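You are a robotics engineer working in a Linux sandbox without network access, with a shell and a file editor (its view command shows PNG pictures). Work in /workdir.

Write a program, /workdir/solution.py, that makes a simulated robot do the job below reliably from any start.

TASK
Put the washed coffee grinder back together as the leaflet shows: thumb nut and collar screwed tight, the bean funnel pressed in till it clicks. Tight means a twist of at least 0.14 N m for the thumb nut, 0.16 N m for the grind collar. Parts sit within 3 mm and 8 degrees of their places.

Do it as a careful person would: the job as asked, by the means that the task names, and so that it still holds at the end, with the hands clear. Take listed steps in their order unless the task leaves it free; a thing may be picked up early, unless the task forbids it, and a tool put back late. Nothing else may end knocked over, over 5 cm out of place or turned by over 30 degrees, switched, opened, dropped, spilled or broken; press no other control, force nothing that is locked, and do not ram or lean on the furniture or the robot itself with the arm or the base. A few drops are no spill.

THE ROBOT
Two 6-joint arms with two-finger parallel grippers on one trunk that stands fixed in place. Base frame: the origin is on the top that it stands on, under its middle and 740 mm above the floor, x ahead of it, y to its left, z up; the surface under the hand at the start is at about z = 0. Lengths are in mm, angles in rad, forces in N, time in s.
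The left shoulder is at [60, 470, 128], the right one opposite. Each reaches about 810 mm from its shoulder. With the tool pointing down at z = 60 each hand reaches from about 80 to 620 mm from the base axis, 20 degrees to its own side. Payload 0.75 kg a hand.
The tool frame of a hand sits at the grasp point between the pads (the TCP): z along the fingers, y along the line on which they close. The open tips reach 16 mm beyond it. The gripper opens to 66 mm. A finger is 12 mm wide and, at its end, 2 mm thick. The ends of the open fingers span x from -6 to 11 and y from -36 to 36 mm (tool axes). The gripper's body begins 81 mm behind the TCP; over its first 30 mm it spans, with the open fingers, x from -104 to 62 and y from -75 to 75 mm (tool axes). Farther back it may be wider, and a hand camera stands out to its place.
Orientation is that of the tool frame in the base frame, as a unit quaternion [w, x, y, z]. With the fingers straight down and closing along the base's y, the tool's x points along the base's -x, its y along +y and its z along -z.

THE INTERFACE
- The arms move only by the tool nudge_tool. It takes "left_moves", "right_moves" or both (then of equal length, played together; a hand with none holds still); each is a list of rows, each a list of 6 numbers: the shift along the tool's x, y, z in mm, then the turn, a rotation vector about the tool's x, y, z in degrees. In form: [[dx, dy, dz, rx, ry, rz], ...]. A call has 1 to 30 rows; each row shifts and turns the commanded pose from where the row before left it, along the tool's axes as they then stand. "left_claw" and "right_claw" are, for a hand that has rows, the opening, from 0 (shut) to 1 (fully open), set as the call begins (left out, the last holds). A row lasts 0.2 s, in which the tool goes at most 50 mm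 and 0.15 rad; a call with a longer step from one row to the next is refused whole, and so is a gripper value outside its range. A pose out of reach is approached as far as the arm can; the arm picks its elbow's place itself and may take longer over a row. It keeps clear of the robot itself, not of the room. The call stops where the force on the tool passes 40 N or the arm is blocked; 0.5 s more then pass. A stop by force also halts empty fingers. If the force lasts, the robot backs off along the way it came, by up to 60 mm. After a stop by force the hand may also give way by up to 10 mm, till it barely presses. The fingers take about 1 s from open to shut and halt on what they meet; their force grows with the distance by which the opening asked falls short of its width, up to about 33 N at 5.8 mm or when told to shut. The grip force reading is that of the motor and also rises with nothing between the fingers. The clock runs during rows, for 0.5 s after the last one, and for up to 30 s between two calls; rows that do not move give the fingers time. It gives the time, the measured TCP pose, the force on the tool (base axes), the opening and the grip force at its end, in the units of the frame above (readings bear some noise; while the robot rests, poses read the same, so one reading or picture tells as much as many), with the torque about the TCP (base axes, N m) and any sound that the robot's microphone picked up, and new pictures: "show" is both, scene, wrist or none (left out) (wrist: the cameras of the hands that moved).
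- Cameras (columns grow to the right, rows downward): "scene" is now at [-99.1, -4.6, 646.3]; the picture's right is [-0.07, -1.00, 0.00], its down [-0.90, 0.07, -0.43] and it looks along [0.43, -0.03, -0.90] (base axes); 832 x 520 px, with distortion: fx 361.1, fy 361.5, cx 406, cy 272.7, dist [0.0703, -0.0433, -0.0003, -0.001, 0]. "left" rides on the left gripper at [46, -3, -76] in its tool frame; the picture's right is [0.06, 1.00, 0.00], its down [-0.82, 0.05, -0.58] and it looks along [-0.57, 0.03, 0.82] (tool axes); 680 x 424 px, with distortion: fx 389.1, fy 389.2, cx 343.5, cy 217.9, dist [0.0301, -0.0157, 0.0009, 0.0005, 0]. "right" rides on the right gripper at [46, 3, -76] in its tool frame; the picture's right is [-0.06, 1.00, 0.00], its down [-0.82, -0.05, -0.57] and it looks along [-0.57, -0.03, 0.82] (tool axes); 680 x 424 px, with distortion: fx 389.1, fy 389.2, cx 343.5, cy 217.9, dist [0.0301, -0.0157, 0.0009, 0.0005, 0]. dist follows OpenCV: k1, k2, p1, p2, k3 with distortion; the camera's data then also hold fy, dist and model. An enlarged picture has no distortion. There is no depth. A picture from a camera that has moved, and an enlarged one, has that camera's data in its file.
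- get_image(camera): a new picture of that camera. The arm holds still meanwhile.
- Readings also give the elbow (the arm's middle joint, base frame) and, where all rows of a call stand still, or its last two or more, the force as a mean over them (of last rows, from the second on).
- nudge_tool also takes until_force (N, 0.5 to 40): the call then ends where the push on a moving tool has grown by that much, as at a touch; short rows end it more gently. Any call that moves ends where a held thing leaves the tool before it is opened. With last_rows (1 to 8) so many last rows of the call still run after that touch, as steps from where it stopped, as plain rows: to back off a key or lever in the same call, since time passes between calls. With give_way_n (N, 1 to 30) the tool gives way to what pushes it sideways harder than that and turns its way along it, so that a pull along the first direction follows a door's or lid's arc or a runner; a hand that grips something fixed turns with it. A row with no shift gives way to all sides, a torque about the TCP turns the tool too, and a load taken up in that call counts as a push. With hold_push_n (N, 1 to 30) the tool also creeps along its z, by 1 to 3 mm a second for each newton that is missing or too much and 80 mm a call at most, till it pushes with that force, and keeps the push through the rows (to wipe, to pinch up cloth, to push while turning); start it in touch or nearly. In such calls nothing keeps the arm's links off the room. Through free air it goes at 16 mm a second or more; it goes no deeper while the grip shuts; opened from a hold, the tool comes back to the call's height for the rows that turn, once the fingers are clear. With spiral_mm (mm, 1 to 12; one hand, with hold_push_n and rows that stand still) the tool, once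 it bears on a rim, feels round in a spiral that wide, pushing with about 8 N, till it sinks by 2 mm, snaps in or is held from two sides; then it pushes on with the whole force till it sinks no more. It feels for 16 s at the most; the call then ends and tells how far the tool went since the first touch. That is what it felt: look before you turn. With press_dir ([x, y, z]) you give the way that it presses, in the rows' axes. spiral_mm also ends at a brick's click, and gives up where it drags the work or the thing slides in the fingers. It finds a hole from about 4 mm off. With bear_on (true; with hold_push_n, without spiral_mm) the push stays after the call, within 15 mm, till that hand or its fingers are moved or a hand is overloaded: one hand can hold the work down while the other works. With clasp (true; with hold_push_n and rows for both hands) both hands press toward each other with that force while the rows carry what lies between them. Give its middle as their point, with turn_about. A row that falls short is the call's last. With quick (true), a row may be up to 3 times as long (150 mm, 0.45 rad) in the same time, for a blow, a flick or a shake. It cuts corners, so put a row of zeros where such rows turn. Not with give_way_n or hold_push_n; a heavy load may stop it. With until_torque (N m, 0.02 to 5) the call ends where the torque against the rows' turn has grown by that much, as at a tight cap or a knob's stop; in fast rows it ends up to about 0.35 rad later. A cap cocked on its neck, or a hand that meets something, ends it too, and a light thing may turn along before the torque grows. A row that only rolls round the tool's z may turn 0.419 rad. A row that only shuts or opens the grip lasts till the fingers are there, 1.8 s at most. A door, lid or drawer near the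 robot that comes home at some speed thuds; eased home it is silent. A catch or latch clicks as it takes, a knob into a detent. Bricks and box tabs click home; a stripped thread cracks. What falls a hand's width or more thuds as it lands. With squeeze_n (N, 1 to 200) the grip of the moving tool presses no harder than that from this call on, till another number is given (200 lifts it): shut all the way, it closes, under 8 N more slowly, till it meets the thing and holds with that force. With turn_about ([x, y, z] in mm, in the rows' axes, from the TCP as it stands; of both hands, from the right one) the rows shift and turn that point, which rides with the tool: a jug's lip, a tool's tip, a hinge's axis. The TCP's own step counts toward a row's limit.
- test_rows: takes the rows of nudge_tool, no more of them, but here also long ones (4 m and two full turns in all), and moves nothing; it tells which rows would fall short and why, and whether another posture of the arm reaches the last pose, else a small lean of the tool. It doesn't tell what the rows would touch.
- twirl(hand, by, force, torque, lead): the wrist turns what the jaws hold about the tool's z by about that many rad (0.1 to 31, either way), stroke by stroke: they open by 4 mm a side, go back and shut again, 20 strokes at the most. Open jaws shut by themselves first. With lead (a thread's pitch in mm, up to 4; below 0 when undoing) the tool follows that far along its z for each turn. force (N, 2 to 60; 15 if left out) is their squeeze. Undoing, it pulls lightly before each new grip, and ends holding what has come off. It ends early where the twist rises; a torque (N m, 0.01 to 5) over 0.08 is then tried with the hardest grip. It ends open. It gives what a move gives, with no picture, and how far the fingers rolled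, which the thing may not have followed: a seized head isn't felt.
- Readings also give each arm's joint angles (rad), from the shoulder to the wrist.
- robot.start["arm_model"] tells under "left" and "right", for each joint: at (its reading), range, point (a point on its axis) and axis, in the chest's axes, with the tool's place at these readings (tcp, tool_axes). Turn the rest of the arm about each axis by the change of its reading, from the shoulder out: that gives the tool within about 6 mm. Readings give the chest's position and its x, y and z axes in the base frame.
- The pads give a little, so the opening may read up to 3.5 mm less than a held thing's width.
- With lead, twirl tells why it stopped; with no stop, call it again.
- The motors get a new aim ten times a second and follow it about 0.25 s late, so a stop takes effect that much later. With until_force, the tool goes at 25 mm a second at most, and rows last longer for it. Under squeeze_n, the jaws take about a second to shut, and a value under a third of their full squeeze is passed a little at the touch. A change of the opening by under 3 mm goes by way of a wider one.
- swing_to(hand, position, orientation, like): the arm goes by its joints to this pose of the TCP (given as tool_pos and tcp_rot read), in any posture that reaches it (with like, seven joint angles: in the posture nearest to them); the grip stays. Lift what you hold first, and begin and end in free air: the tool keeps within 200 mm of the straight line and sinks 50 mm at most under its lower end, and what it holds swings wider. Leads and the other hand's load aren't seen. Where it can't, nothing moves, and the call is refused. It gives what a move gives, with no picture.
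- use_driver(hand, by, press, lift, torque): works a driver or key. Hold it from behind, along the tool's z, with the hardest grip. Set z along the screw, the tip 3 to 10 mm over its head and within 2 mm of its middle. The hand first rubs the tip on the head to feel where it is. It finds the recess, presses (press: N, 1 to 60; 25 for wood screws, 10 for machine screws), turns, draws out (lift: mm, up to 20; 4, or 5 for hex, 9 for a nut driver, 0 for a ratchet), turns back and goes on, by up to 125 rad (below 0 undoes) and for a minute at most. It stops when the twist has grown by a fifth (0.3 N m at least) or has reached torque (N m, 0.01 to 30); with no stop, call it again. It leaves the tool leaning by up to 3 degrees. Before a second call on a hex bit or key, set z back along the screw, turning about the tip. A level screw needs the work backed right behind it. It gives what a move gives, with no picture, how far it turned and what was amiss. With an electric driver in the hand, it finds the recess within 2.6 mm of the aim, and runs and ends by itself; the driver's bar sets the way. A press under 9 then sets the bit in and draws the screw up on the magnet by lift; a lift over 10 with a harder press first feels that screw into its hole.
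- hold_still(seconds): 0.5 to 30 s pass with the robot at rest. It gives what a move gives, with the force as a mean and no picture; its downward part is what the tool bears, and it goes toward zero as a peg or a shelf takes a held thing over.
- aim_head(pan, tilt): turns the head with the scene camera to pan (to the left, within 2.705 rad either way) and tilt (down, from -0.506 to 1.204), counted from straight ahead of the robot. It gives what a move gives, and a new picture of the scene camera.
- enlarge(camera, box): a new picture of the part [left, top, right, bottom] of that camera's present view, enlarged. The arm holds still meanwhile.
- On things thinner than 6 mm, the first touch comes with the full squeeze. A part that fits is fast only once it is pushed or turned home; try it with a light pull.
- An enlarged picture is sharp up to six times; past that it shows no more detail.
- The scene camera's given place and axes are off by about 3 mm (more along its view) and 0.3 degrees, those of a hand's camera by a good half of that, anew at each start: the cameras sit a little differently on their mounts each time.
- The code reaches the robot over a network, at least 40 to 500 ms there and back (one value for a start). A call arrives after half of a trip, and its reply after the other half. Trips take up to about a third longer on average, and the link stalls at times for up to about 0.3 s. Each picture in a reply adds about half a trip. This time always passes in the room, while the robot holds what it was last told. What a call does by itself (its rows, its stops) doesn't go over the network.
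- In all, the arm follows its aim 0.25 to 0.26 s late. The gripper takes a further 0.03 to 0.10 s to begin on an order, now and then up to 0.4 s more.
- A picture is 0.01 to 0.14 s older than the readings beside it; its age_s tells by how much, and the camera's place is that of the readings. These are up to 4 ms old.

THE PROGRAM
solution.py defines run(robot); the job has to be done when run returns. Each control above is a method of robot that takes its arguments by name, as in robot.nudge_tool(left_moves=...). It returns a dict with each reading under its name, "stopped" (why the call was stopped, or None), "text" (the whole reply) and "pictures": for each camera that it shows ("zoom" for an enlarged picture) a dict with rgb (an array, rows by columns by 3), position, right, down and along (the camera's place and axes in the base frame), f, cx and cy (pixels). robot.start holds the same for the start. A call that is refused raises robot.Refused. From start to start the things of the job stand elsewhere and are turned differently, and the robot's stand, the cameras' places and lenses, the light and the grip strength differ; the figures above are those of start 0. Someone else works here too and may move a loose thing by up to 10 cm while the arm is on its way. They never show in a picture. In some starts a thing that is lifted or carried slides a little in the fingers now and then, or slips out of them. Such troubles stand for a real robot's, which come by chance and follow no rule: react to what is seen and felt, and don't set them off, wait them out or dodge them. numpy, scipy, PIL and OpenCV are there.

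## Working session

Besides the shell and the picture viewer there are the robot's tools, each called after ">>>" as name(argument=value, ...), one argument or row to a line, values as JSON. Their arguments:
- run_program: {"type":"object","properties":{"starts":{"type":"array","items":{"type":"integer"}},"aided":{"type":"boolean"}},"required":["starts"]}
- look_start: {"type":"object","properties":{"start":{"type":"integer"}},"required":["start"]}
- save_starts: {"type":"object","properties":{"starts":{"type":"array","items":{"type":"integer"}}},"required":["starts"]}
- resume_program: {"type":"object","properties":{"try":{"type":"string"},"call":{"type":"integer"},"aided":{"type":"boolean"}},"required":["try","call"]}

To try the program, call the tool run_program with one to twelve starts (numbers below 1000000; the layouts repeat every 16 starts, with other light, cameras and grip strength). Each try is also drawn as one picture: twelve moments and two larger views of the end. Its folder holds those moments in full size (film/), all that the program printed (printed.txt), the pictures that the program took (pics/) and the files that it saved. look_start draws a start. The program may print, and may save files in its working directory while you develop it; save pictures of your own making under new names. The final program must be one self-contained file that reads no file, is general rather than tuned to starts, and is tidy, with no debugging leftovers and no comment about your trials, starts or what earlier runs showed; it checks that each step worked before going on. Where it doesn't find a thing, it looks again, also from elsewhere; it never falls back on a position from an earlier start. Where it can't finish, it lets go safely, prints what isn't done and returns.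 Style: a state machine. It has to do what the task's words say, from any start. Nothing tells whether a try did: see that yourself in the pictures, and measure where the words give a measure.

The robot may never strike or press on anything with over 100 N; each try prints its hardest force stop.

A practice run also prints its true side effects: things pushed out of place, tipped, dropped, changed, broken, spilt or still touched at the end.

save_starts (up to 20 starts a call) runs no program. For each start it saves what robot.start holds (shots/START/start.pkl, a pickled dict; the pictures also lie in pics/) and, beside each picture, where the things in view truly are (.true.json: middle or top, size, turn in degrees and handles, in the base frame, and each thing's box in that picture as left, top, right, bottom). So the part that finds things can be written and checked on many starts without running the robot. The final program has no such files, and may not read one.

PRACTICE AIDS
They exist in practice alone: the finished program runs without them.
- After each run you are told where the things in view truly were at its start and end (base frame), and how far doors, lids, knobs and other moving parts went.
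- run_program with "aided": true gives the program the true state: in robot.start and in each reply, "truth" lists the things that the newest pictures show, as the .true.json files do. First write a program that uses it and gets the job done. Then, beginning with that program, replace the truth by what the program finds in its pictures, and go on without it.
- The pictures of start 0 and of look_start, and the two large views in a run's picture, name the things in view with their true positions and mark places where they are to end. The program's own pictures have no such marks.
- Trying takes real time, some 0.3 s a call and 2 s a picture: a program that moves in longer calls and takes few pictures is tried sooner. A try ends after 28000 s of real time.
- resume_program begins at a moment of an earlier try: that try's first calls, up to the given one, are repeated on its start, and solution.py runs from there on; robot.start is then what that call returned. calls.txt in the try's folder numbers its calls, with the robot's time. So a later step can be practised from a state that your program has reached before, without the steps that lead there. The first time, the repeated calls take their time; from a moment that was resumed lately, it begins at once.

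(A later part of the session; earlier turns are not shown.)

```bash
cd /workdir && ls -la src work && wc -l src/*.py && cat build.sh
```

```text
src:
total 92
drwxr-xr-x 2 agent agent  4096 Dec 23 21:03 .
drwxr-xr-x 9 agent agent  4096 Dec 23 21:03 ..
-rw-r--r-- 1 agent agent  2260 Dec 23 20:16 a_geom.py
-rw-r--r-- 1 agent agent  7321 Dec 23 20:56 b_shapes.py
-rw-r--r-- 1 agent agent 10371 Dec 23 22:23 c_fit.py
-rw-r--r-- 1 agent agent  9091 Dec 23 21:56 d_models.py
-rw-r--r-- 1 agent agent  2805 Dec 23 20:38 e_belief.py
-rw-r--r-- 1 agent agent  5128 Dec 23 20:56 f_arm.py
-rw-r--r-- 1 agent agent  8854 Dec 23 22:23 g_rig.py
-rw-r--r-- 1 agent agent 10043 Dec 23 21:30 h_plan.py
-rw-r--r-- 1 agent agent 12015 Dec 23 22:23 j_job.py

work:
total 4080
drwxr-xr-x 2 agent agent    4096 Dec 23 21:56 .
drwxr-xr-x 9 agent agent    4096 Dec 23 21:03 ..
-rw-r--r-- 1 agent agent    1003 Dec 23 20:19 Pbody.pkl
-rw-r--r-- 1 agent agent    1199 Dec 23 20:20 Pbody2.pkl
-rw-r--r-- 1 agent agent     843 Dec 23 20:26 an3.py
-rw-r--r-- 1 agent agent     547 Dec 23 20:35 an4.py
-rw-r--r-- 1 agent agent     757 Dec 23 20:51 an5.py
-rw-r--r-- 1 agent agent    1503 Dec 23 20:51 an6.py
-rw-r--r-- 1 agent agent    3126 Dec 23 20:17 ba.py
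-rw-r--r-- 1 agent agent    4630 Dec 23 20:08 base.py
-rw-r--r-- 1 agent agent     743 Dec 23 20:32 chk1.py
-rw-r--r-- 1 agent agent     949 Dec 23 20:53 chk2.py
-rw-r--r-- 1 agent agent     400 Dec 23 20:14 dat.py
-rw-r--r-- 1 agent agent    5350 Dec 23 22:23 dev.py
-rw-r--r-- 1 agent agent    1441 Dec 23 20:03 e1.py
-rw-r--r-- 1 agent agent    2118 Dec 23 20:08 e2.py
-rw-r--r-- 1 agent agent    1605 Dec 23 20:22 e3.py
-rw-r--r-- 1 agent agent    1276 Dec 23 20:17 fitbody.py
-rw-r--r-- 1 agent agent     823 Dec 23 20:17 fitbody2.py
-rw-r--r-- 1 agent agent    2355 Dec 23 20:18 fitbody3.py
-rw-r--r-- 1 agent agent    3078 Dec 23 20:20 fitbody4.py
-rw-r--r-- 1 agent agent    2000 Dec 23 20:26 fitfinger.py
-rw-r--r-- 1 agent agent     436 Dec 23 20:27 fitfinger2.py
-rw-r--r-- 1 agent agent    2534 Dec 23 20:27 fitfinger3.py
-rw-r--r-- 1 agent agent    3947 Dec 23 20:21 fitparts.py
-rw-r--r-- 1 agent agent    5806 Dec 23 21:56 lay.py
-rw-r--r-- 1 agent agent 1470394 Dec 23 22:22 m1.png
-rw-r--r-- 1 agent agent 2525395 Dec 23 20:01 m2.png
-rw-r--r-- 1 agent agent     621 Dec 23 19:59 mont.py
-rw-r--r-- 1 agent agent    1252 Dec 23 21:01 o1
-rw-r--r-- 1 agent agent    1234 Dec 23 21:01 o2
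-rw-r--r-- 1 agent agent     991 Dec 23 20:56 plan1.py
-rw-r--r-- 1 agent agent     497 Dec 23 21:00 plan2.py
-rw-r--r-- 1 agent agent    1107 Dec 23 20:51 plot.py
-rw-r--r-- 1 agent agent     323 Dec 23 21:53 t1.py
-rw-r--r-- 1 agent agent    1417 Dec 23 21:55 t2.py
-rw-r--r-- 1 agent agent     891 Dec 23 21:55 t3.py
-rw-r--r-- 1 agent agent    1143 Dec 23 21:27 vis.py
-rw-r--r-- 1 agent agent    3227 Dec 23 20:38 x1.py
-rw-r--r-- 1 agent agent    1402 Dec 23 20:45 x2.py
-rw-r--r-- 1 agent agent     663 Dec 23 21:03 x3.py
-rw-r--r-- 1 agent agent    2700 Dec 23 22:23 x4.py
-rw-r--r-- 1 agent agent    2546 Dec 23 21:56 x5.py
   90 src/a_geom.py
  186 src/b_shapes.py
  206 src/c_fit.py
  162 src/d_models.py
   68 src/e_belief.py
  104 src/f_arm.py
  195 src/g_rig.py
  213 src/h_plan.py
  280 src/j_job.py
 1504 total
#!/bin/bash
cd /workdir; cat src/[a-z]_*.py > solution.py
for f in "$@"; do cat work/$f.py >> solution.py; done
python -m py_compile solution.py
```

```bash
cd /workdir && cat src/a_geom.py src/b_shapes.py src/c_fit.py
```

```text
"""Puts the washed coffee grinder back together with two arms.

Lengths are in mm and angles in rad.  Poses are 4x4 matrices.  Parts and the
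grinder are located by fitting their edges to the pictures; the hands are then
steered by what their own cameras see.
"""
import cv2
import numpy as np
from scipy.spatial.transform import Rotation

# ---------------------------------------------------------------- poses

PI = np.pi
DEG = PI / 180
inv = np.linalg.inv
norm = np.linalg.norm


def pose(rot=None, pos=(0, 0, 0)):
    out = np.eye(4)
    if rot is not None:
        out[:3, :3] = rot
    out[:3, 3] = pos
    return out


def shift(x, y, z):
    return pose(None, (x, y, z))


def rot_x(a):
    c, s = np.cos(a), np.sin(a)
    return np.array([[1, 0, 0, 0], [0, c, -s, 0], [0, s, c, 0], [0, 0, 0, 1.0]])


def rot_y(a):
    c, s = np.cos(a), np.sin(a)
    return np.array([[c, 0, s, 0], [0, 1, 0, 0], [-s, 0, c, 0], [0, 0, 0, 1.0]])


def rot_z(a):
    c, s = np.cos(a), np.sin(a)
    return np.array([[c, -s, 0, 0], [s, c, 0, 0], [0, 0, 1, 0], [0, 0, 0, 1.0]])


def from_twist(v):
    """Pose from a shift and a rotation vector."""
    return pose(cv2.Rodrigues(np.asarray(v[3:], float))[0], v[:3])


def to_twist(t):
    return np.r_[t[:3, 3], Rotation.from_matrix(t[:3, :3]).as_rotvec()]


def skew(v):
    return np.array([[0, -v[2], v[1]], [v[2], 0, -v[0]], [-v[1], v[0], 0.0]])


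def adjoint(t):
    """Carries small twists from the frame t into its parent frame."""
    rot = t[:3, :3]
    return np.block([[rot, skew(t[:3, 3]) @ rot], [np.zeros((3, 3)), rot]])


def apply(t, points):
    return np.asarray(points, float) @ t[:3, :3].T + t[:3, 3]


def unit(v):
    return v / np.maximum(norm(v, axis=-1, keepdims=True), 1e-9)


def wrap(a, period=2 * PI):
    return (a + period / 2) % period - period / 2


def yaw_of(t):
    return np.arctan2(t[1, 0] - t[0, 1], t[0, 0] + t[1, 1])


def tilt_of(t):
    return np.arccos(np.clip(t[2, 2], -1, 1))


def spread(shifts, turns, about=None):
    """Covariance of a twist from its deviations (mm, degrees) in the frame `about`."""
    cov = np.diag(np.r_[np.broadcast_to(shifts, 3), np.broadcast_to(turns, 3) * DEG] ** 2)
    return cov if about is None else adjoint(about) @ cov @ adjoint(about).T


# ---------------------------------------------------------------- shapes
# Every shape gives points on its edges as seen from an eye, with their
# tangents, and tells which points it hides from that eye.

GRAZE = 0.8


def along(a, b, step):
    a, b = np.asarray(a, float), np.asarray(b, float)
    n = max(1, int(round(norm(b - a) / step)))
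    t = (np.arange(n)[:, None] + 0.5) / n
    return np.hstack([a + t * (b - a), np.tile(unit(b - a), (n, 1))])


def stack(blocks):
    return np.vstack(list(blocks) + [np.zeros((0, 6))])


class Lines:
    """Straight edges that hide nothing."""

    def __init__(self, *paths):
        self.pairs = [pair for path in paths for pair in zip(path, path[1:])]

    def edges(self, eye, step):
        return stack(along(a, b, step) for a, b in self.pairs)

    def hides(self, points, eye):
        return np.zeros(len(points), bool)


class Lathe:
    """Surface of revolution through (radius, height[, 0 if that corner shows no edge])."""

    def __init__(self, profile, solid=True, outline=True):
        self.rings = [p[:2] for p in profile if p[0] > 0 and (len(p) < 3 or p[2])]
        self.rings = list(dict.fromkeys(self.rings))
        self.bands = [(*a[:2], *b[:2]) for a, b in zip(profile, profile[1:])]
        self.solid, self.outline = solid, outline

    def edges(self, eye, step):
        out = []
        for r, z in self.rings:
            n = max(12, int(2 * PI * r / step))
            a = (np.arange(n) + 0.5) * 2 * PI / n
            c, s = np.cos(a), np.sin(a)
            out.append(np.c_[r * c, r * s, 0 * c + z, -s, c, 0 * c])
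        reach, toward = np.hypot(eye[0], eye[1]), np.arctan2(eye[1], eye[0])
        for r0, z0, r1, z1 in self.bands if self.outline else ():
            if abs(z1 - z0) < 1.5:
                continue
            at_eye = r0 + (r1 - r0) * (eye[2] - z0) / (z1 - z0)
            if abs(at_eye) < reach:
                for side in (-1, 1):
                    a = toward + side * np.arccos(at_eye / reach)
                    c, s = np.cos(a), np.sin(a)
                    out.append(along((r0 * c, r0 * s, z0), (r1 * c, r1 * s, z1), step))
        return stack(out)

    def hides(self, points, eye):
        hit = np.zeros(len(points), bool)
        if not self.solid:
            return hit
        (x, y, z), (dx, dy, dz) = points.T, unit(eye - points).T
        far = norm(eye - points, axis=1)
        with np.errstate(all="ignore"):
            for r0, z0, r1, z1 in self.bands:
                if z0 == z1:
                    t = (z0 - z) / dz
                    r = np.hypot(x + t * dx, y + t * dy)
                    hit |= (t > GRAZE) & (t < far) & ((r - r0) * (r - r1) < 0)
                    continue
                k = (r1 - r0) / (z1 - z0)
                r = r0 + k * (z - z0)
                a = dx * dx + dy * dy - (k * dz) ** 2
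                b = x * dx + y * dy - k * dz * r
                root = np.sqrt(b * b - a * (x * x + y * y - r * r))
                for t in ((root - b) / a, (-root - b) / a):
                    hit |= (t > GRAZE) & (t < far) & ((z + t * dz - z0) * (z + t * dz - z1) < 0)
        return hit


class Block:
    """Convex solid between two matching polygons, with rounded edges if `radius` is set."""

    def __init__(self, low, high, radius=0.0, drawn=True):
        low, high = np.asarray(low, float), np.asarray(high, float)
        n, middle = len(low), (low.mean(0) + high.mean(0)) / 2
        faces = [low, high] + [np.array([low[i], low[(i + 1) % n], high[(i + 1) % n], high[i]])
                               for i in range(n)]
        normals = []
        for face in faces:
            normal = unit(np.cross(face, np.roll(face, -1, 0)).sum(0))
            normals.append(normal * np.sign(normal @ (face.mean(0) - middle)))
        self.normals = np.array(normals)
        self.offsets = np.array([v @ face.mean(0) for v, face in zip(normals, faces)])
        self.radius, self.sides = radius, []
        for i in range(n if drawn else 0):
            j = (i + 1) % n
            self.sides += [(low[i], low[j], 0, i + 2), (high[i], high[j], 1, i + 2),
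                           (low[j], high[j], i + 2, j + 2)]

    def edges(self, eye, step):
        out = []
        facing = self.normals @ eye > self.offsets
        for a, b, i, j in self.sides:
            if not self.radius:
                if facing[i] or facing[j]:
                    out.append(along(a, b, step))
            elif facing[i] != facing[j]:
                mean = unit(self.normals[i] + self.normals[j])
                inward = mean * self.radius / (mean @ self.normals[i])
                axis = unit(b - a)
                ray = eye - a + inward
                ray = ray - axis * (ray @ axis)
                side = unit(np.cross(axis, ray))
                sine = min(1.0, self.radius / norm(ray))
                normal = side * np.sign(side @ mean) * np.sqrt(1 - sine ** 2) + unit(ray) * sine
                move = normal * self.radius - inward
                trim = axis * min(self.radius, norm(b - a) / 3)
                out.append(along(a + move + trim, b + move - trim, step))
        return stack(out)

    def hides(self, points, eye):
        rays = eye - points
        slope = rays @ self.normals.T
        depth = self.offsets - 0.42 * self.radius - 0.1 - points @ self.normals.T
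        t = depth / np.where(np.abs(slope) < 1e-9, 1e-9, slope)
        enter = np.where(slope < 0, t, 0).max(1).clip(0)
        leave = np.where(slope >= 0, t, 1).min(1).clip(None, 1)
        return leave > enter

    def distance(self, points):
        return (points @ self.normals.T - self.offsets).max(-1)


def box(xs, ys, zs, radius=0.0, drawn=True):
    corners = [(xs[0], ys[0]), (xs[1], ys[0]), (xs[1], ys[1]), (xs[0], ys[1])]
    return Block(*[[(x, y, z) for x, y in corners] for z in zs], radius, drawn)


def post(radius, low, high, top_radius=None):
    """A twelve-sided stand-in for a cylinder or cone."""
    a = np.arange(12) * PI / 6
    return Block(*[np.c_[1.02 * r * np.cos(a), 1.02 * r * np.sin(a), 0 * a + z]
                   for r, z in ((radius, low), (top_radius or radius, high))], drawn=False)


def square(half, z):
    return [(half, half, z), (-half, half, z), (-half, -half, z), (half, -half, z), (half, half, z)]


class Group:
    """Shapes together, each alone or as (shape, pose)."""

    def __init__(self, *members):
        pairs = [m if isinstance(m, tuple) else (m, np.eye(4)) for m in members]
        self.members = [(shape, t, inv(t)) for shape, t in pairs]

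    def edges(self, eye, step):
        out = []
        for shape, t, back in self.members:
            e = shape.edges(apply(back, eye), step)
            out.append(np.hstack([apply(t, e[:, :3]), e[:, 3:] @ t[:3, :3].T]))
        return stack(out)

    def hides(self, points, eye):
        hit = np.zeros(len(points), bool)
        for shape, _, back in self.members:
            hit |= shape.hides(apply(back, points), apply(back, eye))
        return hit

    def distance(self, points):
        return np.min([shape.distance(apply(back, points)) for shape, _, back in self.members], 0)


class Cover:
    """A shape that only hides things."""

    def __init__(self, shape):
        self.hides = shape.hides

    def edges(self, eye, step):
        return stack([])


# ---------------------------------------------------------------- fitting shapes to pictures

class View:
    """A picture, with the camera's pose in whatever frame the fit is made in."""

    def __init__(self, picture):
        self.rgb = np.asarray(picture["rgb"])
        self.height, self.width = self.rgb.shape[:2]
        self.tone = np.sqrt(self.rgb.astype(np.float32) + 4) * 16
        self.focal = np.array([picture["f"], picture.get("fy", picture["f"])], float)
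        self.centre = np.array([picture["cx"], picture["cy"]], float)
        self.dist = np.asarray(picture.get("dist", np.zeros(5)), float)
        u, _, vt = np.linalg.svd(np.c_[picture["right"], picture["down"], picture["along"]])
        self.pose = pose(u @ vt, picture["position"])
        self.blockers = []
        self._slopes = {}

    def pixels(self, local):
        """Pixels of points in the camera's frame; those out of its field land far outside."""
        flat = local[..., :2] / np.maximum(local[..., 2:], 1e-3)
        x, y = flat[..., 0], flat[..., 1]
        r2 = np.minimum(x * x + y * y, 2.2)
        k1, k2, p1, p2, k3 = self.dist
        scale = 1 + r2 * (k1 + r2 * (k2 + r2 * k3))
        bent = np.stack([x * scale + 2 * p1 * x * y + p2 * (r2 + 2 * x * x),
                         y * scale + 2 * p2 * x * y + p1 * (r2 + 2 * y * y)], -1)
        return bent * self.focal + self.centre

    def project(self, points):
        return self.pixels(apply(inv(self.pose), points))

    def rays(self, pixels):
        flat = cv2.undistortPoints(((pixels - self.centre) / self.focal).reshape(-1, 1, 2),
                                   np.eye(3), self.dist).reshape(-1, 2)
        return np.c_[flat, np.ones(len(flat))] @ self.pose[:3, :3].T

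    def on_level(self, pixels, z):
        rays = self.rays(np.asarray(pixels, float))
        return self.pose[:3, 3] + rays * ((z - self.pose[2, 3]) / rays[:, 2])[:, None]

    def inside(self, pixels, margin=3):
        return ((pixels >= margin) & (pixels < (self.width - margin, self.height - margin))).all(-1)

    def sees(self, points):
        free = self.inside(self.project(points))
        for shape in self.blockers:
            free[free] = ~shape.hides(points[free], self.pose[:3, 3])
        return free

    def slopes(self, blur):
        """Edge strength (0 to 1) across each of eight directions, for edges up to `blur` off."""
        if blur not in self._slopes:
            fine = cv2.GaussianBlur(self.tone, (0, 0), 1.1)
            sharp = fine - 0.8 * cv2.GaussianBlur(self.tone, (0, 0), 4)
            gx, gy = (cv2.Sobel(sharp, cv2.CV_32F, *d, scale=1 / 8) for d in ((1, 0), (0, 1)))
            xx, xy, yy = (cv2.GaussianBlur((a * b).mean(2), (0, 0), 0.7)
                          for a, b in ((gx, gx), (gx, gy), (gy, gy)))
            floor = max(0.5, 6 * float(np.median(xx + yy)))
            maps = []
            for a in np.arange(8) * PI / 8:
                c, s = np.cos(a), np.sin(a)
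                across = c * c * xx + 2 * c * s * xy + s * s * yy
                strength = np.maximum(3 * across - 2 * (xx + yy), 0) / (xx + yy + floor)
                strength = strength.astype(np.float32)
                if blur > 1:
                    strength = cv2.dilate(strength, cv2.getStructuringElement(
                        cv2.MORPH_ELLIPSE, (2 * (blur // 2) + 1,) * 2))
                maps.append(cv2.GaussianBlur(strength, (0, 0), 0.4 * blur + 0.2))
            self._slopes[blur] = np.array(maps)
        return self._slopes[blur]


def visible_edges(view, shape, at, gap=7.0, most=700):
    """Edge points of a shape at a pose that a view can see, about `gap` pixels apart."""
    local = inv(view.pose) @ at
    eye = inv(local)[:3, 3]
    rough = apply(local, shape.edges(eye, 12.0)[:, :3])
    rough = rough[view.inside(view.pixels(rough), -60)]
    if not len(rough):
        return stack([])
    edges = shape.edges(eye, max(0.6, gap * np.percentile(rough[:, 2], 30) / view.focal[0]))
    edges = edges[view.sees(apply(at, edges[:, :3]))]
    edges = edges[~shape.hides(edges[:, :3], eye)]
    edges = edges[np.abs((unit(eye - edges[:, :3]) * edges[:, 3:]).sum(1)) < 0.97]
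    return edges[np.linspace(0, len(edges) - 1, min(most, len(edges))).astype(int)]


def drawn(view, edges, at):
    """Pixels and picture normals of edge points."""
    local = inv(view.pose) @ at
    pixels = view.pixels(apply(local, edges[:, :3]))
    tangent = unit(view.pixels(apply(local, edges[:, :3] + 0.1 * edges[:, 3:])) - pixels)
    return pixels, np.c_[-tangent[:, 1], tangent[:, 0]]


def direction_bins(normals):
    return np.round(np.arctan2(normals[..., 1], normals[..., 0]) * 8 / PI).astype(int) % 8


def nearest_edges(view, pixels, normals, reach):
    """Offset along each normal to the most likely picture edge, and that edge's weight."""
    pace = max(0.5, reach / 12)
    steps = np.arange(-np.ceil(reach / pace) - 8, np.ceil(reach / pace) + 9) * pace
    tangents = np.c_[normals[:, 1], -normals[:, 0]]
    profile = 0
    for side in (-2.4, -1.2, 0, 1.2, 2.4):
        grid = ((pixels + side * tangents)[:, None] + steps[:, None] * normals[:, None])
        profile = profile + cv2.remap(view.tone, grid.astype(np.float32), None, cv2.INTER_LINEAR,
                                      borderMode=cv2.BORDER_REPLICATE) / 5
    smooth = cv2.GaussianBlur(profile, (9, 1), max(0.7, 0.6 / pace))
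    slope = norm(smooth[:, 2:] - smooth[:, :-2], axis=2) / (2 * min(pace, 1.0))
    left, middle, right = slope[:, 6:-8], slope[:, 7:-7], slope[:, 8:-6]
    rise = np.maximum(middle - np.minimum(slope[:, 1:-13], slope[:, 13:-1]), 0)
    strength = np.where((middle >= left) & (middle > right), rise ** 2 / (rise ** 2 + 6.0), 0)
    steps = steps[8:-8]
    liking = strength * middle ** 0.25 * np.exp(-(steps / (0.8 * reach)) ** 2)
    pick = np.arange(len(pixels)), liking.argmax(1)
    bend = np.minimum(left[pick] - 2 * middle[pick] + right[pick], -1e-6)
    fraction = np.clip(0.5 * (left[pick] - right[pick]) / bend, -0.5, 0.5)
    return steps[pick[1]] + fraction * pace, strength[pick]


def pixel_jacobian(view, edges, at, normals):
    """How far each edge point moves along its normal with a twist in the shape's frame."""
    local = inv(view.pose) @ at
    p = apply(local, edges[:, :3])
    pull = np.c_[normals, -(normals * p[:, :2]).sum(1) / p[:, 2]] * (view.focal[0] / p[:, 2:])
    pull = pull @ local[:3, :3]
    return np.hstack([pull, np.cross(edges[:, :3], pull)])


class Fit:
    """A fitted pose, its covariance, and the share of the shape's edges found there."""

    def __init__(self, at, cov, support, count, surprise):
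        self.pose, self.cov, self.support = at, cov, support
        self.count, self.surprise = count, surprise

    def holds(self, least):
        return self.support >= least and self.count >= 25 and self.surprise < 45


def refine(views, shape, guess, cov, start=None, reaches=(8, 5, 3, 2, 1.5)):
    """Pulls a shape onto the edges in the views, starting near `guess` with covariance `cov`."""
    at = guess if start is None else start
    prior = inv(cov)
    info, found, count, samples = prior, 0.0, 0, []
    for stage, reach in enumerate(reaches):
        if stage in (0, 2):
            samples = [(v, e) for v in views if len(e := visible_edges(v, shape, at))]
        if not samples:
            return Fit(guess, cov, 0.0, 0, 0.0)
        jac, offset, strength = [], [], []
        for view, edges in samples:
            pixels, normals = drawn(view, edges, at)
            d, s = nearest_edges(view, pixels, normals, reach)
            jac.append(pixel_jacobian(view, edges, at, normals))
            offset.append(d)
            strength.append(s)
        jac, offset, strength = np.vstack(jac), np.concatenate(offset), np.concatenate(strength)
        away, step = to_twist(inv(guess) @ at), np.zeros(6)
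        for scale in reach * np.array([1.0, 0.6, 0.4, 0.3, 0.3]):
            weight = strength / (1 + ((offset - jac @ step) / scale) ** 2) ** 2
            weight = weight / (2.0 + 0.5 * reach ** 2)
            info = prior + jac.T @ (jac * weight[:, None])
            step = np.linalg.solve(info, jac.T @ (weight * offset) - prior @ away)
        at = at @ from_twist(step)
        found = (strength * np.exp(-((offset - jac @ step) / 1.3) ** 2)).sum()
        count = len(offset)
    away = to_twist(inv(guess) @ at)
    return Fit(at, inv(info), found / count, count, float(away @ prior @ away))


def search(views, shape, guess, cov, tries=3, turns=(0,)):
    """Like refine, but first looks over all the places in the first view that `cov` allows."""
    view, starts = views[0], []
    for turn in turns:
        at = guess @ rot_z(turn)
        edges = visible_edges(view, shape, at, most=200)
        if len(edges) < 8:
            continue
        pixels, normals = drawn(view, edges, at)
        slide = np.array([pixel_jacobian(view, edges, at, np.tile(axis, (len(edges), 1))).mean(0)
                          for axis in np.eye(2)])
        scatter = slide @ cov @ slide.T + np.eye(2)
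        reach = np.minimum(3 * np.sqrt(np.diag(scatter)), 260)
        pace = int(np.clip(reach.max() / 20, 2, 6))
        grid = np.stack(np.meshgrid(*[np.arange(-(r // pace), r // pace + 1) * pace
                                      for r in reach.astype(int)]), -1)
        spots = np.round(pixels).astype(np.int32) + grid[:, :, None].astype(np.int32)
        x, y = spots[..., 0], spots[..., 1]
        score = view.slopes(pace + 1)[direction_bins(normals), y.clip(0, view.height - 1),
                                      x.clip(0, view.width - 1)]
        score = np.where(view.inside(spots, 0), score, 0.15).mean(-1)
        score = (score - 0.004 * ((grid @ inv(scatter)) * grid).sum(-1)).astype(np.float32)
        peaks = np.argwhere(score >= cv2.dilate(score, np.ones((3, 3))))
        for i, j in sorted(peaks, key=lambda p: -score[tuple(p)])[:tries]:
            twist = cov @ slide.T @ inv(scatter) @ grid[i, j]
            starts.append((score[i, j], at, at @ from_twist(twist)))
    starts.sort(key=lambda s: -s[0])
    fits = [refine(views, shape, at, cov, start) for score, at, start in starts[:tries]
            if score > 0.7 * starts[0][0]]
    fits.append(refine(views, shape, guess, cov))
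    return max(fits, key=lambda f: f.support * min(1.0, f.count / 40) - 0.002 * f.surprise)
```

```bash
cd /workdir && cat src/d_models.py src/e_belief.py src/f_arm.py
```

```text
# ---------------------------------------------------------------- the grinder and its parts
# The grinder's frame lies on the table under its middle, x toward its back.  A part's
# frame lies in the middle of its underside.

SHAFT_X, CUP_X, FRONT_X = 35.1, -63.2, -15.0
COLUMN_TOP, HOLDER_TOP, NOTCH_FLOOR, STUD_TOP = 155.0, 177.0, 168.0, 198.0


def around(shape, count):
    return [(shape, rot_z(2 * PI * k / count)) for k in range(count)]


def holder_rim(radius, z):
    """One half of the sixteen-sided rim of the burr holder, from notch to notch."""
    corner, last = radius / np.cos(PI / 16), 3 * PI / 8
    end = np.array([5.7, (radius - 5.7 * np.cos(last)) / np.sin(last), z])
    corners = [(corner * np.cos(a), corner * np.sin(a), z) for a in (np.arange(6) - 2.5) * PI / 8]
    return [end * (1, -1, 1), *corners, end]


def make_holder():
    outer = holder_rim(24.55, HOLDER_TOP)
    notches = [[p, (p[0], p[1], NOTCH_FLOOR)] for p in (outer[0], outer[-1])]
    rim = Lines(outer, holder_rim(23.25, HOLDER_TOP), holder_rim(22.45, 175.95), *notches)
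    wall = box((22.5, 24.5), (-4.7, 4.7), (NOTCH_FLOOR, 176.2), drawn=False)
    well = Lathe([(22.5, COLUMN_TOP), (22.5, NOTCH_FLOOR), (24.5, NOTCH_FLOOR), (24.5, COLUMN_TOP)])
    shaft = Lines(*[[(x, y, COLUMN_TOP), (x, y, 183)] for x, y, _ in square(3.93, 0)[:4]])
    return Group(*around(rim, 2), *[w for k, w in enumerate(around(wall, 16)) if k % 8 != 4],
                 Cover(well), shaft, box((-4, 4), (-4, 4), (COLUMN_TOP, 185), drawn=False),
                 Lathe([(2.95, 186, 0), (2.95, 196.3, 0), (1.95, STUD_TOP), (0, STUD_TOP)]))


def make_body():
    rails = [box((-23.4, FRONT_X), (-22.5, 22.5), (95.7, 99.3))]
    for side in (-1, 1):
        rails += [box((-23.4, -20.8), (13.55 * side, 22.5 * side), (99.3, 129.6)),
                  box((-20.8, FRONT_X), (19.1 * side, 22.5 * side), (99.3, 129.6))]
    outlet = [(-15.3, y, 128.7 + 9.15 * z / 8.15) for y, z, _ in square(8.15, 0)]
    label = [(47.5 + 36 * x, -60.4, 59.7 + 19.8 * z) for x, z, _ in square(1, 0)]
    cup_ring = Lathe([(31.95, 14, 0), (31.95, 25.3), (36.2, 25.3), (36.2, 14, 0)], outline=False)
    return Group(box((-115, 115), (-70, 70), (1, 14), 3),
                 box((FRONT_X, 110.15), (-60.1, 60.1), (15, COLUMN_TOP), 8.67),
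                 (cup_ring, shift(CUP_X, 0, 0)), (make_holder(), shift(SHAFT_X, 0, 0)),
                 Lines(outlet, label), *rails)


def make_wheel():
    spoke = Lines(*[[(10, y, 9), (18.5, y, 9)] for y in (-0.9, 0.9)])
    return Group(Lathe([(21.05, 0), (21.05, 9), (19.4, 9), (19.4, 0, 0)]),
                 Lathe([(9, 0, 0), (9, 9), (0, 9)], outline=False), Lines(square(4.27, 9)),
                 *around(spoke, 8))


def make_chute():
    def slab(outline):
        return Block(*[[(x, y, z) for y, z in outline] for x in (-11.9, 11.9)], 1.7)

    return Group(box((-18, 18), (23.5, 27), (0, 44)),
                 slab([(23.5, 15.8), (23.5, 40.4), (-13, 35), (-27, 25.9), (-27, 13), (-7.4, 13)]),
                 slab([(-27, 0), (-7.4, 0), (-7.4, 15), (-27, 15)]))


def make_fingers(gap):
    """The edges of the fingers that the hand's camera sees."""
    paths = []
    for side in (-1, 1):
        low, high, outer, low_root, high_root, outer_root = [
            (x, side * (gap / 2 + y), z) for x, y, z in (
                (-1.3, -0.1, 15.5), (8.6, -0.1, 15.5), (8.6, 1.5, 15.5),
                (-15.3, 3.6, -25), (16.2, 4.3, -25), (16.7, 19.2, -25))]
        paths += [[low_root, low, high, outer, outer_root], [high, high_root]]
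    return Lines(*paths)


def finger_cover(gap):
    """What the fingers hide, with a rim to spare."""
    def finger(side):
        y = gap / 2
        return Block([(x, side * (y + d), 16.5) for x, d in ((-2, -0.8), (9.6, -0.8), (9.6, 2), (-2, 2))],
                     [(x, side * (y + d), -62) for x, d in ((-30, 6), (25, 6), (25, 38), (-30, 38))],
                     drawn=False)

    return Group(finger(-1), finger(1))


class Thing:
    """Something on the table: the shape that cameras see, and a hull to keep clear of."""

    def __init__(self, name, shape, hull, radius, height):
        self.name, self.shape, self.hull = name, shape, hull
        self.radius, self.height = radius, height


BODY = Thing("grinder body", make_body(), Group(
    box((-115, 115), (-70, 70), (0, 14)), box((FRONT_X, 110), (-60, 60), (0, COLUMN_TOP)),
    box((-23.4, FRONT_X), (-22.5, 22.5), (95, 130)), (post(36.2, 0, 25.3), shift(CUP_X, 0, 0)),
    (Group(post(24.6, 0, HOLDER_TOP), post(4, 0, STUD_TOP)), shift(SHAFT_X, 0, 0))), 135, STUD_TOP)
SHEET = [(-96, -210, 0), (-96, 210, 0), (43, 210, 266), (43, -210, 266)]
LEAFLET = Thing("leaflet", Block(SHEET, np.add(SHEET, (1, 0, -0.5))), Block(
    *[[(-96, y, 0), (43, y, 266), (96, y, 0)] for y in (-210, 210)]), 232, 266)


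class Part(Thing):
    """A part's looks and place, and how it is held and put there.

    entry, release: heights of its underside where it meets its guide and where it is let go.
    holds: its width between the fingers, the fingertips' height on it, how far off its axis
    they take it, and then the turns that the hand is limited to, if any.  period: the turn
    after which a keyed part fits again.  torque: the twist that makes a screwed part tight.
    """

    def __init__(self, name, shape, radius, height, seat, entry, release, holds,
                 approach=None, period=None, torque=None, spare=9.0, squeeze=200, standoff=0.0, hull=None):
        super().__init__(name, shape, hull or post(radius, 0, height), radius, height)
        self.seat = shift(SHAFT_X, 0, seat) if np.isscalar(seat) else seat
        self.entry, self.release, self.approach = entry, release, approach or entry + 20
        self.holds, self.period, self.spare = holds, period, spare
        self.torque, self.squeeze, self.standoff = torque, squeeze, standoff

    def seat_at(self, height, turn=0.0):
        return shift(0, 0, height - self.seat[2, 3]) @ self.seat @ rot_z(turn)


FULL_GAP = 66.0
CUP = Part("dosing cup", Lathe([(29, 0), (29, 62), (27.9, 62), (27.9, 3), (0, 3)]), 29, 62,
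           shift(CUP_X, 0, 16), entry=25.3, release=16, approach=40, holds=[(58, 40, 0)])
CHUTE = Part("grounds chute", make_chute(), 32, 44, shift(-43, 0, 99.3) @ rot_z(-PI / 2),
             entry=129.6, release=99.3, approach=165, standoff=-9, period=2 * PI,
             holds=[(23.8, 18, 0, PI / 2, -PI / 2), (54, 8, 0, 0, PI)],
             hull=Group(box((-18, 18), (23.5, 27), (0, 44)), box((-12, 12), (-27, 24), (0, 40))))
WHEEL = Part("sweeper wheel", make_wheel(), 21, 9, 155, entry=STUD_TOP, release=177, holds=[(42.1, 2, 0)], period=PI / 2)
CONE = Part("cone burr", Group(Lathe([(14.4, 0), (14.1, 8.9, 0), (10, 22), (0, 22)]),
                               Lines(square(4.33, 22))),
            14.4, 22, 164, entry=STUD_TOP, release=173, holds=[(28.6, 3.5, 0)], period=PI / 2)
NUT = Part("thumb nut", Lathe([(12.2, 0), (12.8, 12, 0), (12.2, 14), (3.15, 14), (3.15, 0, 0)]),
           12.8, 14, 186, entry=STUD_TOP, release=192, holds=[(25, 2.5, 0)], torque=0.14)
RING = Part("ring burr", Group(Lathe([(21.9, 0), (21.9, 23), (16.5, 23), (16.4, 0)]),
                               *around(box((21, 24.85), (-4.45, 4.45), (0.5, 7.9)), 2)),
            24.9, 23, shift(SHAFT_X, 0, NOTCH_FLOOR) @ rot_z(PI / 2), entry=HOLDER_TOP, release=169, approach=215,
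            holds=[(43.8, 11, 0)], period=PI)
COLLAR = Part("grind collar", Lathe([(29.4, 0), (29.4, 54), (26.7, 54), (26.7, 34.6, 0), (17.9, 34.6),
                                     (17.9, 24.5), (25, 24.5, 0), (25, 0, 0)]),
              29.4, 54, 167, entry=HOLDER_TOP, release=172, approach=215, holds=[(58.8, 24, 0)], torque=0.16)
SEAL = Part("silicone seal", Lathe([(25.1, 0), (25.1, 9), (17.9, 9), (17.9, 0), (25.1, 0)]), 25.1, 9,
            201.6, entry=221, release=219, holds=[(7.2, 3.5, 21.5), (7.2, 3.5, -21.5)], squeeze=8, spare=7)
FUNNEL = Part("bean funnel",
              Group(Lathe([(25, 0), (25, 16, 0), (34, 16), (34, 28), (55.2, 52), (55.2, 80)], False),
                    Lathe([(52.6, 80), (52.6, 52, 0), (31, 28, 0), (31, 20), (21, 20), (21, 0)],
                          False, False)),
              55.2, 80, 205, entry=221, release=208, holds=[(2.6, 60, 53.9), (2.6, 60, -53.9)],
              hull=Group(post(25, 0, 16), post(34, 16, 28), post(34, 28, 52, 55.2), post(55.2, 52, 80)))
GUARD = Part("finger guard", Group(Lathe([(29.8, 0), (29.8, 5), (25.4, 5), (25.4, 0)]),
                                   Lathe([(16, 0), (16, 5), (7, 5, 0), (7, 53.5), (0, 55)])),
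             29.8, 55, 225, entry=236, release=225, approach=298, holds=[(14, 36, 0)],
             hull=Group(post(29.8, 0, 5), post(7, 0, 55)))
LID = Part("funnel lid", Lathe([(52, 0), (52, 7.9, 0), (56.7, 7.9), (56.7, 11.6), (10.5, 11.6, 0),
                                (10.5, 30.5), (0, 31)]),
           56.7, 31, 277, entry=285, release=277, holds=[(21, 15, 0)],
           hull=Group(post(56.7, 0, 11.6), post(10.5, 0, 31)))
PARTS = [CUP, CHUTE, WHEEL, CONE, NUT, RING, COLLAR, SEAL, FUNNEL, GUARD, LID]


# ---------------------------------------------------------------- what is known, and how well

def nudged(value, step):
    return value @ from_twist(step) if value.ndim == 2 else value + step


class Belief:
    """Named estimates (poses, or offsets of six joints) with one common covariance."""

    def __init__(self):
        self.values, self.slots, self.cov = {}, {}, np.zeros((0, 0))
        self.used = set()

    def __getitem__(self, name):
        self.used.add(name)
        return self.values[name]

    def put(self, name, value, cov):
        if name not in self.slots:
            self.slots[name] = slice(len(self.cov), len(self.cov) + 6)
            self.cov = np.pad(self.cov, (0, 6))
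        slot = self.slots[name]
        self.cov[slot] = self.cov[:, slot] = 0
        self.values[name], self.cov[slot, slot] = value, cov

    def loosen(self, name, cov):
        self.cov[self.slots[name], self.slots[name]] += cov

    def slope(self, measure):
        """The pose that `measure` gives, and how it changes with every estimate."""
        self.used = set()
        at = measure()
        back, slope = inv(at), np.zeros((6, len(self.cov)))
        for name in list(self.used):
            kept = self.values[name]
            for k, step in enumerate(np.eye(6) * 1e-4):
                self.values[name] = nudged(kept, step)
                change = (back @ measure()) / 1e-4
                slope[:, self.slots[name].start + k] = change[[0, 1, 2, 2, 0, 1], [3, 3, 3, 1, 2, 0]]
            self.values[name] = kept
        return at, slope

    def scatter(self, measure):
        slope = self.slope(measure)[1]
        return slope @ self.cov @ slope.T

    def derive(self, name, measure, cov):
        """Replaces an estimate by a pose made from others, whose errors it shares."""
        at, slope = self.slope(measure)
        cross, slot = slope @ self.cov, self.slots[name]
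        self.cov[slot], self.cov[:, slot] = cross, cross.T
        self.values[name], self.cov[slot, slot] = at, cross @ slope.T + cov

    def learn(self, measure, found, before, after):
        """Takes in that `measure` was found at a pose, which narrowed `before` to `after`."""
        kept, step = dict(self.values), np.zeros(len(self.cov))
        noise = before - self.scatter(measure)
        for _ in range(3):
            at, slope = self.slope(measure)
            total = slope @ self.cov @ slope.T + noise
            gain = self.cov @ slope.T @ inv(total)
            step = gain @ (to_twist(inv(at) @ found) + slope @ step)
            self.values = {name: nudged(kept[name], step[slot]) for name, slot in self.slots.items()}
        left = inv(inv(total) + inv(after) - inv(before))
        self.cov -= gain @ (total - left) @ gain.T
        self.cov = (self.cov + self.cov.T) / 2


# ---------------------------------------------------------------- the arms
# Joints: waist, shoulder, elbow, forearm roll, wrist pitch, wrist roll.

UPPER_ARM, UPPER_BEND = np.hypot(59.55, 300), np.arctan2(59.55, 300)
FOREARM, HAND_LENGTH = 300.0, 199.7
LAST_LINK = pose([[0, 0, 1], [0, 1, 0], [-1, 0, 0]], (HAND_LENGTH, 0, 0))
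JOINT_LOW = np.array([-2.9, -1.6, 0.52, -1.6, 0.25, -2.95])
JOINT_HIGH = np.array([2.9, 1.12, 2.95, 1.6, 2.12, 2.95])
STICTION = np.array([1.7, 10, 4, 1.4, 1.6, 1.5]) * 1e-3
OFFSET_SPREAD = np.array([30, 20, 20, 50, 50, 50]) * 1e-3
OFFSET_DRIFT = np.array([2, 3, 3, 4, 4, 4]) * 1e-3


class Arm:
    """Kinematics of one arm, its last readings and the joint angles it is told to hold."""

    def __init__(self, side, start):
        self.side, self.sign = side, -1.0 if side == "left" else 1.0
        chest = pose(np.transpose(start["chest axes"]), start["chest position"])
        self.shoulder = apply(chest, start["arm_model"][side]["point"][1])
        self.read(start)
        self.aim, self.slid, self.sag = self.joints, self.joints, np.zeros(6)

    def links(self, q):
        """The elbow's place and the tool's pose at these joint angles."""
        turn = rot_z(self.sign * q[0])
        lean = q[1] + UPPER_BEND
        elbow = self.shoulder + apply(turn, UPPER_ARM * np.array([np.sin(lean), 0, np.cos(lean)]))
        wrist = shift(*elbow) @ turn @ rot_y(q[1] + q[2] - PI / 2) @ shift(FOREARM, 0, 0)
        return elbow, wrist @ rot_x(self.sign * q[3]) @ rot_y(q[4]) @ rot_x(self.sign * q[5]) @ LAST_LINK

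    def forward(self, q):
        return self.links(q)[1]

    def inverse(self, tool):
        """Joint angles for a tool pose; the elbow stays straight where it is out of reach."""
        wrist = tool[:3, 3] - HAND_LENGTH * tool[:3, 2] - self.shoulder
        heading = np.arctan2(wrist[1], wrist[0])
        cosine = (wrist @ wrist - UPPER_ARM ** 2 - FOREARM ** 2) / (2 * UPPER_ARM * FOREARM)
        bend = np.arccos(np.clip(cosine, -1, 1))
        rise = (np.arctan2(wrist[2], np.hypot(wrist[0], wrist[1]))
                + np.arctan2(FOREARM * np.sin(bend), UPPER_ARM + FOREARM * np.cos(bend)))
        m = (rot_z(heading) @ rot_y(bend - rise))[:3, :3].T @ tool[:3, :3] @ LAST_LINK[:3, :3].T
        return np.array([self.sign * heading, PI / 2 - rise - UPPER_BEND, bend + UPPER_BEND,
                         self.sign * np.arctan2(m[1, 0], -m[2, 0]), np.arccos(np.clip(m[0, 0], -1, 1)),
                         self.sign * np.arctan2(m[0, 1], m[0, 2])])

    def jacobian(self, q):
        """Twists of the tool, in its own frame, for each joint."""
        back = inv(self.forward(q))
        return np.transpose([to_twist(back @ self.forward(q + d)) for d in np.eye(6) * 1e-5]) / 1e-5

    def heading(self, point):
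        return np.arctan2(point[1] - self.shoulder[1], point[0] - self.shoulder[0])

    def read(self, reply):
        """Takes a reply's readings; the tool's place makes the rounded joint angles finer."""
        q = np.delete(np.array(reply[self.side + "_joint angles"], float), 2)
        tool = pose(Rotation.from_quat(np.roll(reply[self.side + "_tcp_rot"], -1)).as_matrix(),
                    reply[self.side + "_tool_pos"])
        scale = np.repeat([0.08, 7e-4], 3)
        jac = self.jacobian(q) / scale[:, None]
        miss = to_twist(inv(self.forward(q)) @ tool) / scale
        self.joints = q + np.linalg.solve(jac.T @ jac + np.eye(6) / 6e-4 ** 2, jac.T @ miss)
        self.gap = reply[self.side + "_finger_gap"]

    def lead(self, path):
        """Commands that bring the joints along a path in spite of their sag and friction."""
        aims, aim = [], self.aim
        for q in path:
            step = q + self.sag - self.slid
            push = np.where(np.abs(step) > 7e-4, np.sign(step) * STICTION, aim - self.slid)
            self.slid = q + self.sag
            aim = self.slid + push
            aims.append(aim)
        return aims

    def rows(self, aims, pace):
        """Rows of nudge_tool that take the command through these joint angles."""
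        rows = []
        for aim in aims:
            reach = np.abs(aim - self.aim) @ [600, 600, 500, 200, 200, 0]
            step = to_twist(inv(self.forward(self.aim)) @ self.forward(aim))
            count = int(max(norm(step[:3]) / pace, norm(step[3:]) / 0.12, reach / 110)) + 1
            while True:
                poses = [self.forward(q) for q in np.linspace(self.aim, aim, count + 1)]
                steps = np.array([to_twist(inv(a) @ b) for a, b in zip(poses, poses[1:])])
                if norm(steps[:, :3], axis=1).max() < 48 and norm(steps[:, 3:], axis=1).max() < 0.14:
                    break
                count += 1
            rows += np.c_[steps[:, :3], steps[:, 3:] / DEG].tolist()
            self.aim = aim
        return rows


def in_range(q, spare=0.0):
    return bool((q > JOINT_LOW + spare).all() and (q < JOINT_HIGH - spare).all())


def downward(yaw, lean=0.0):
    """Tool pointing down, leaning toward `yaw`, with its camera on the side away from `yaw`."""
    return rot_z(yaw) @ rot_y(-lean) @ np.diag([-1.0, 1, -1, 1])
```

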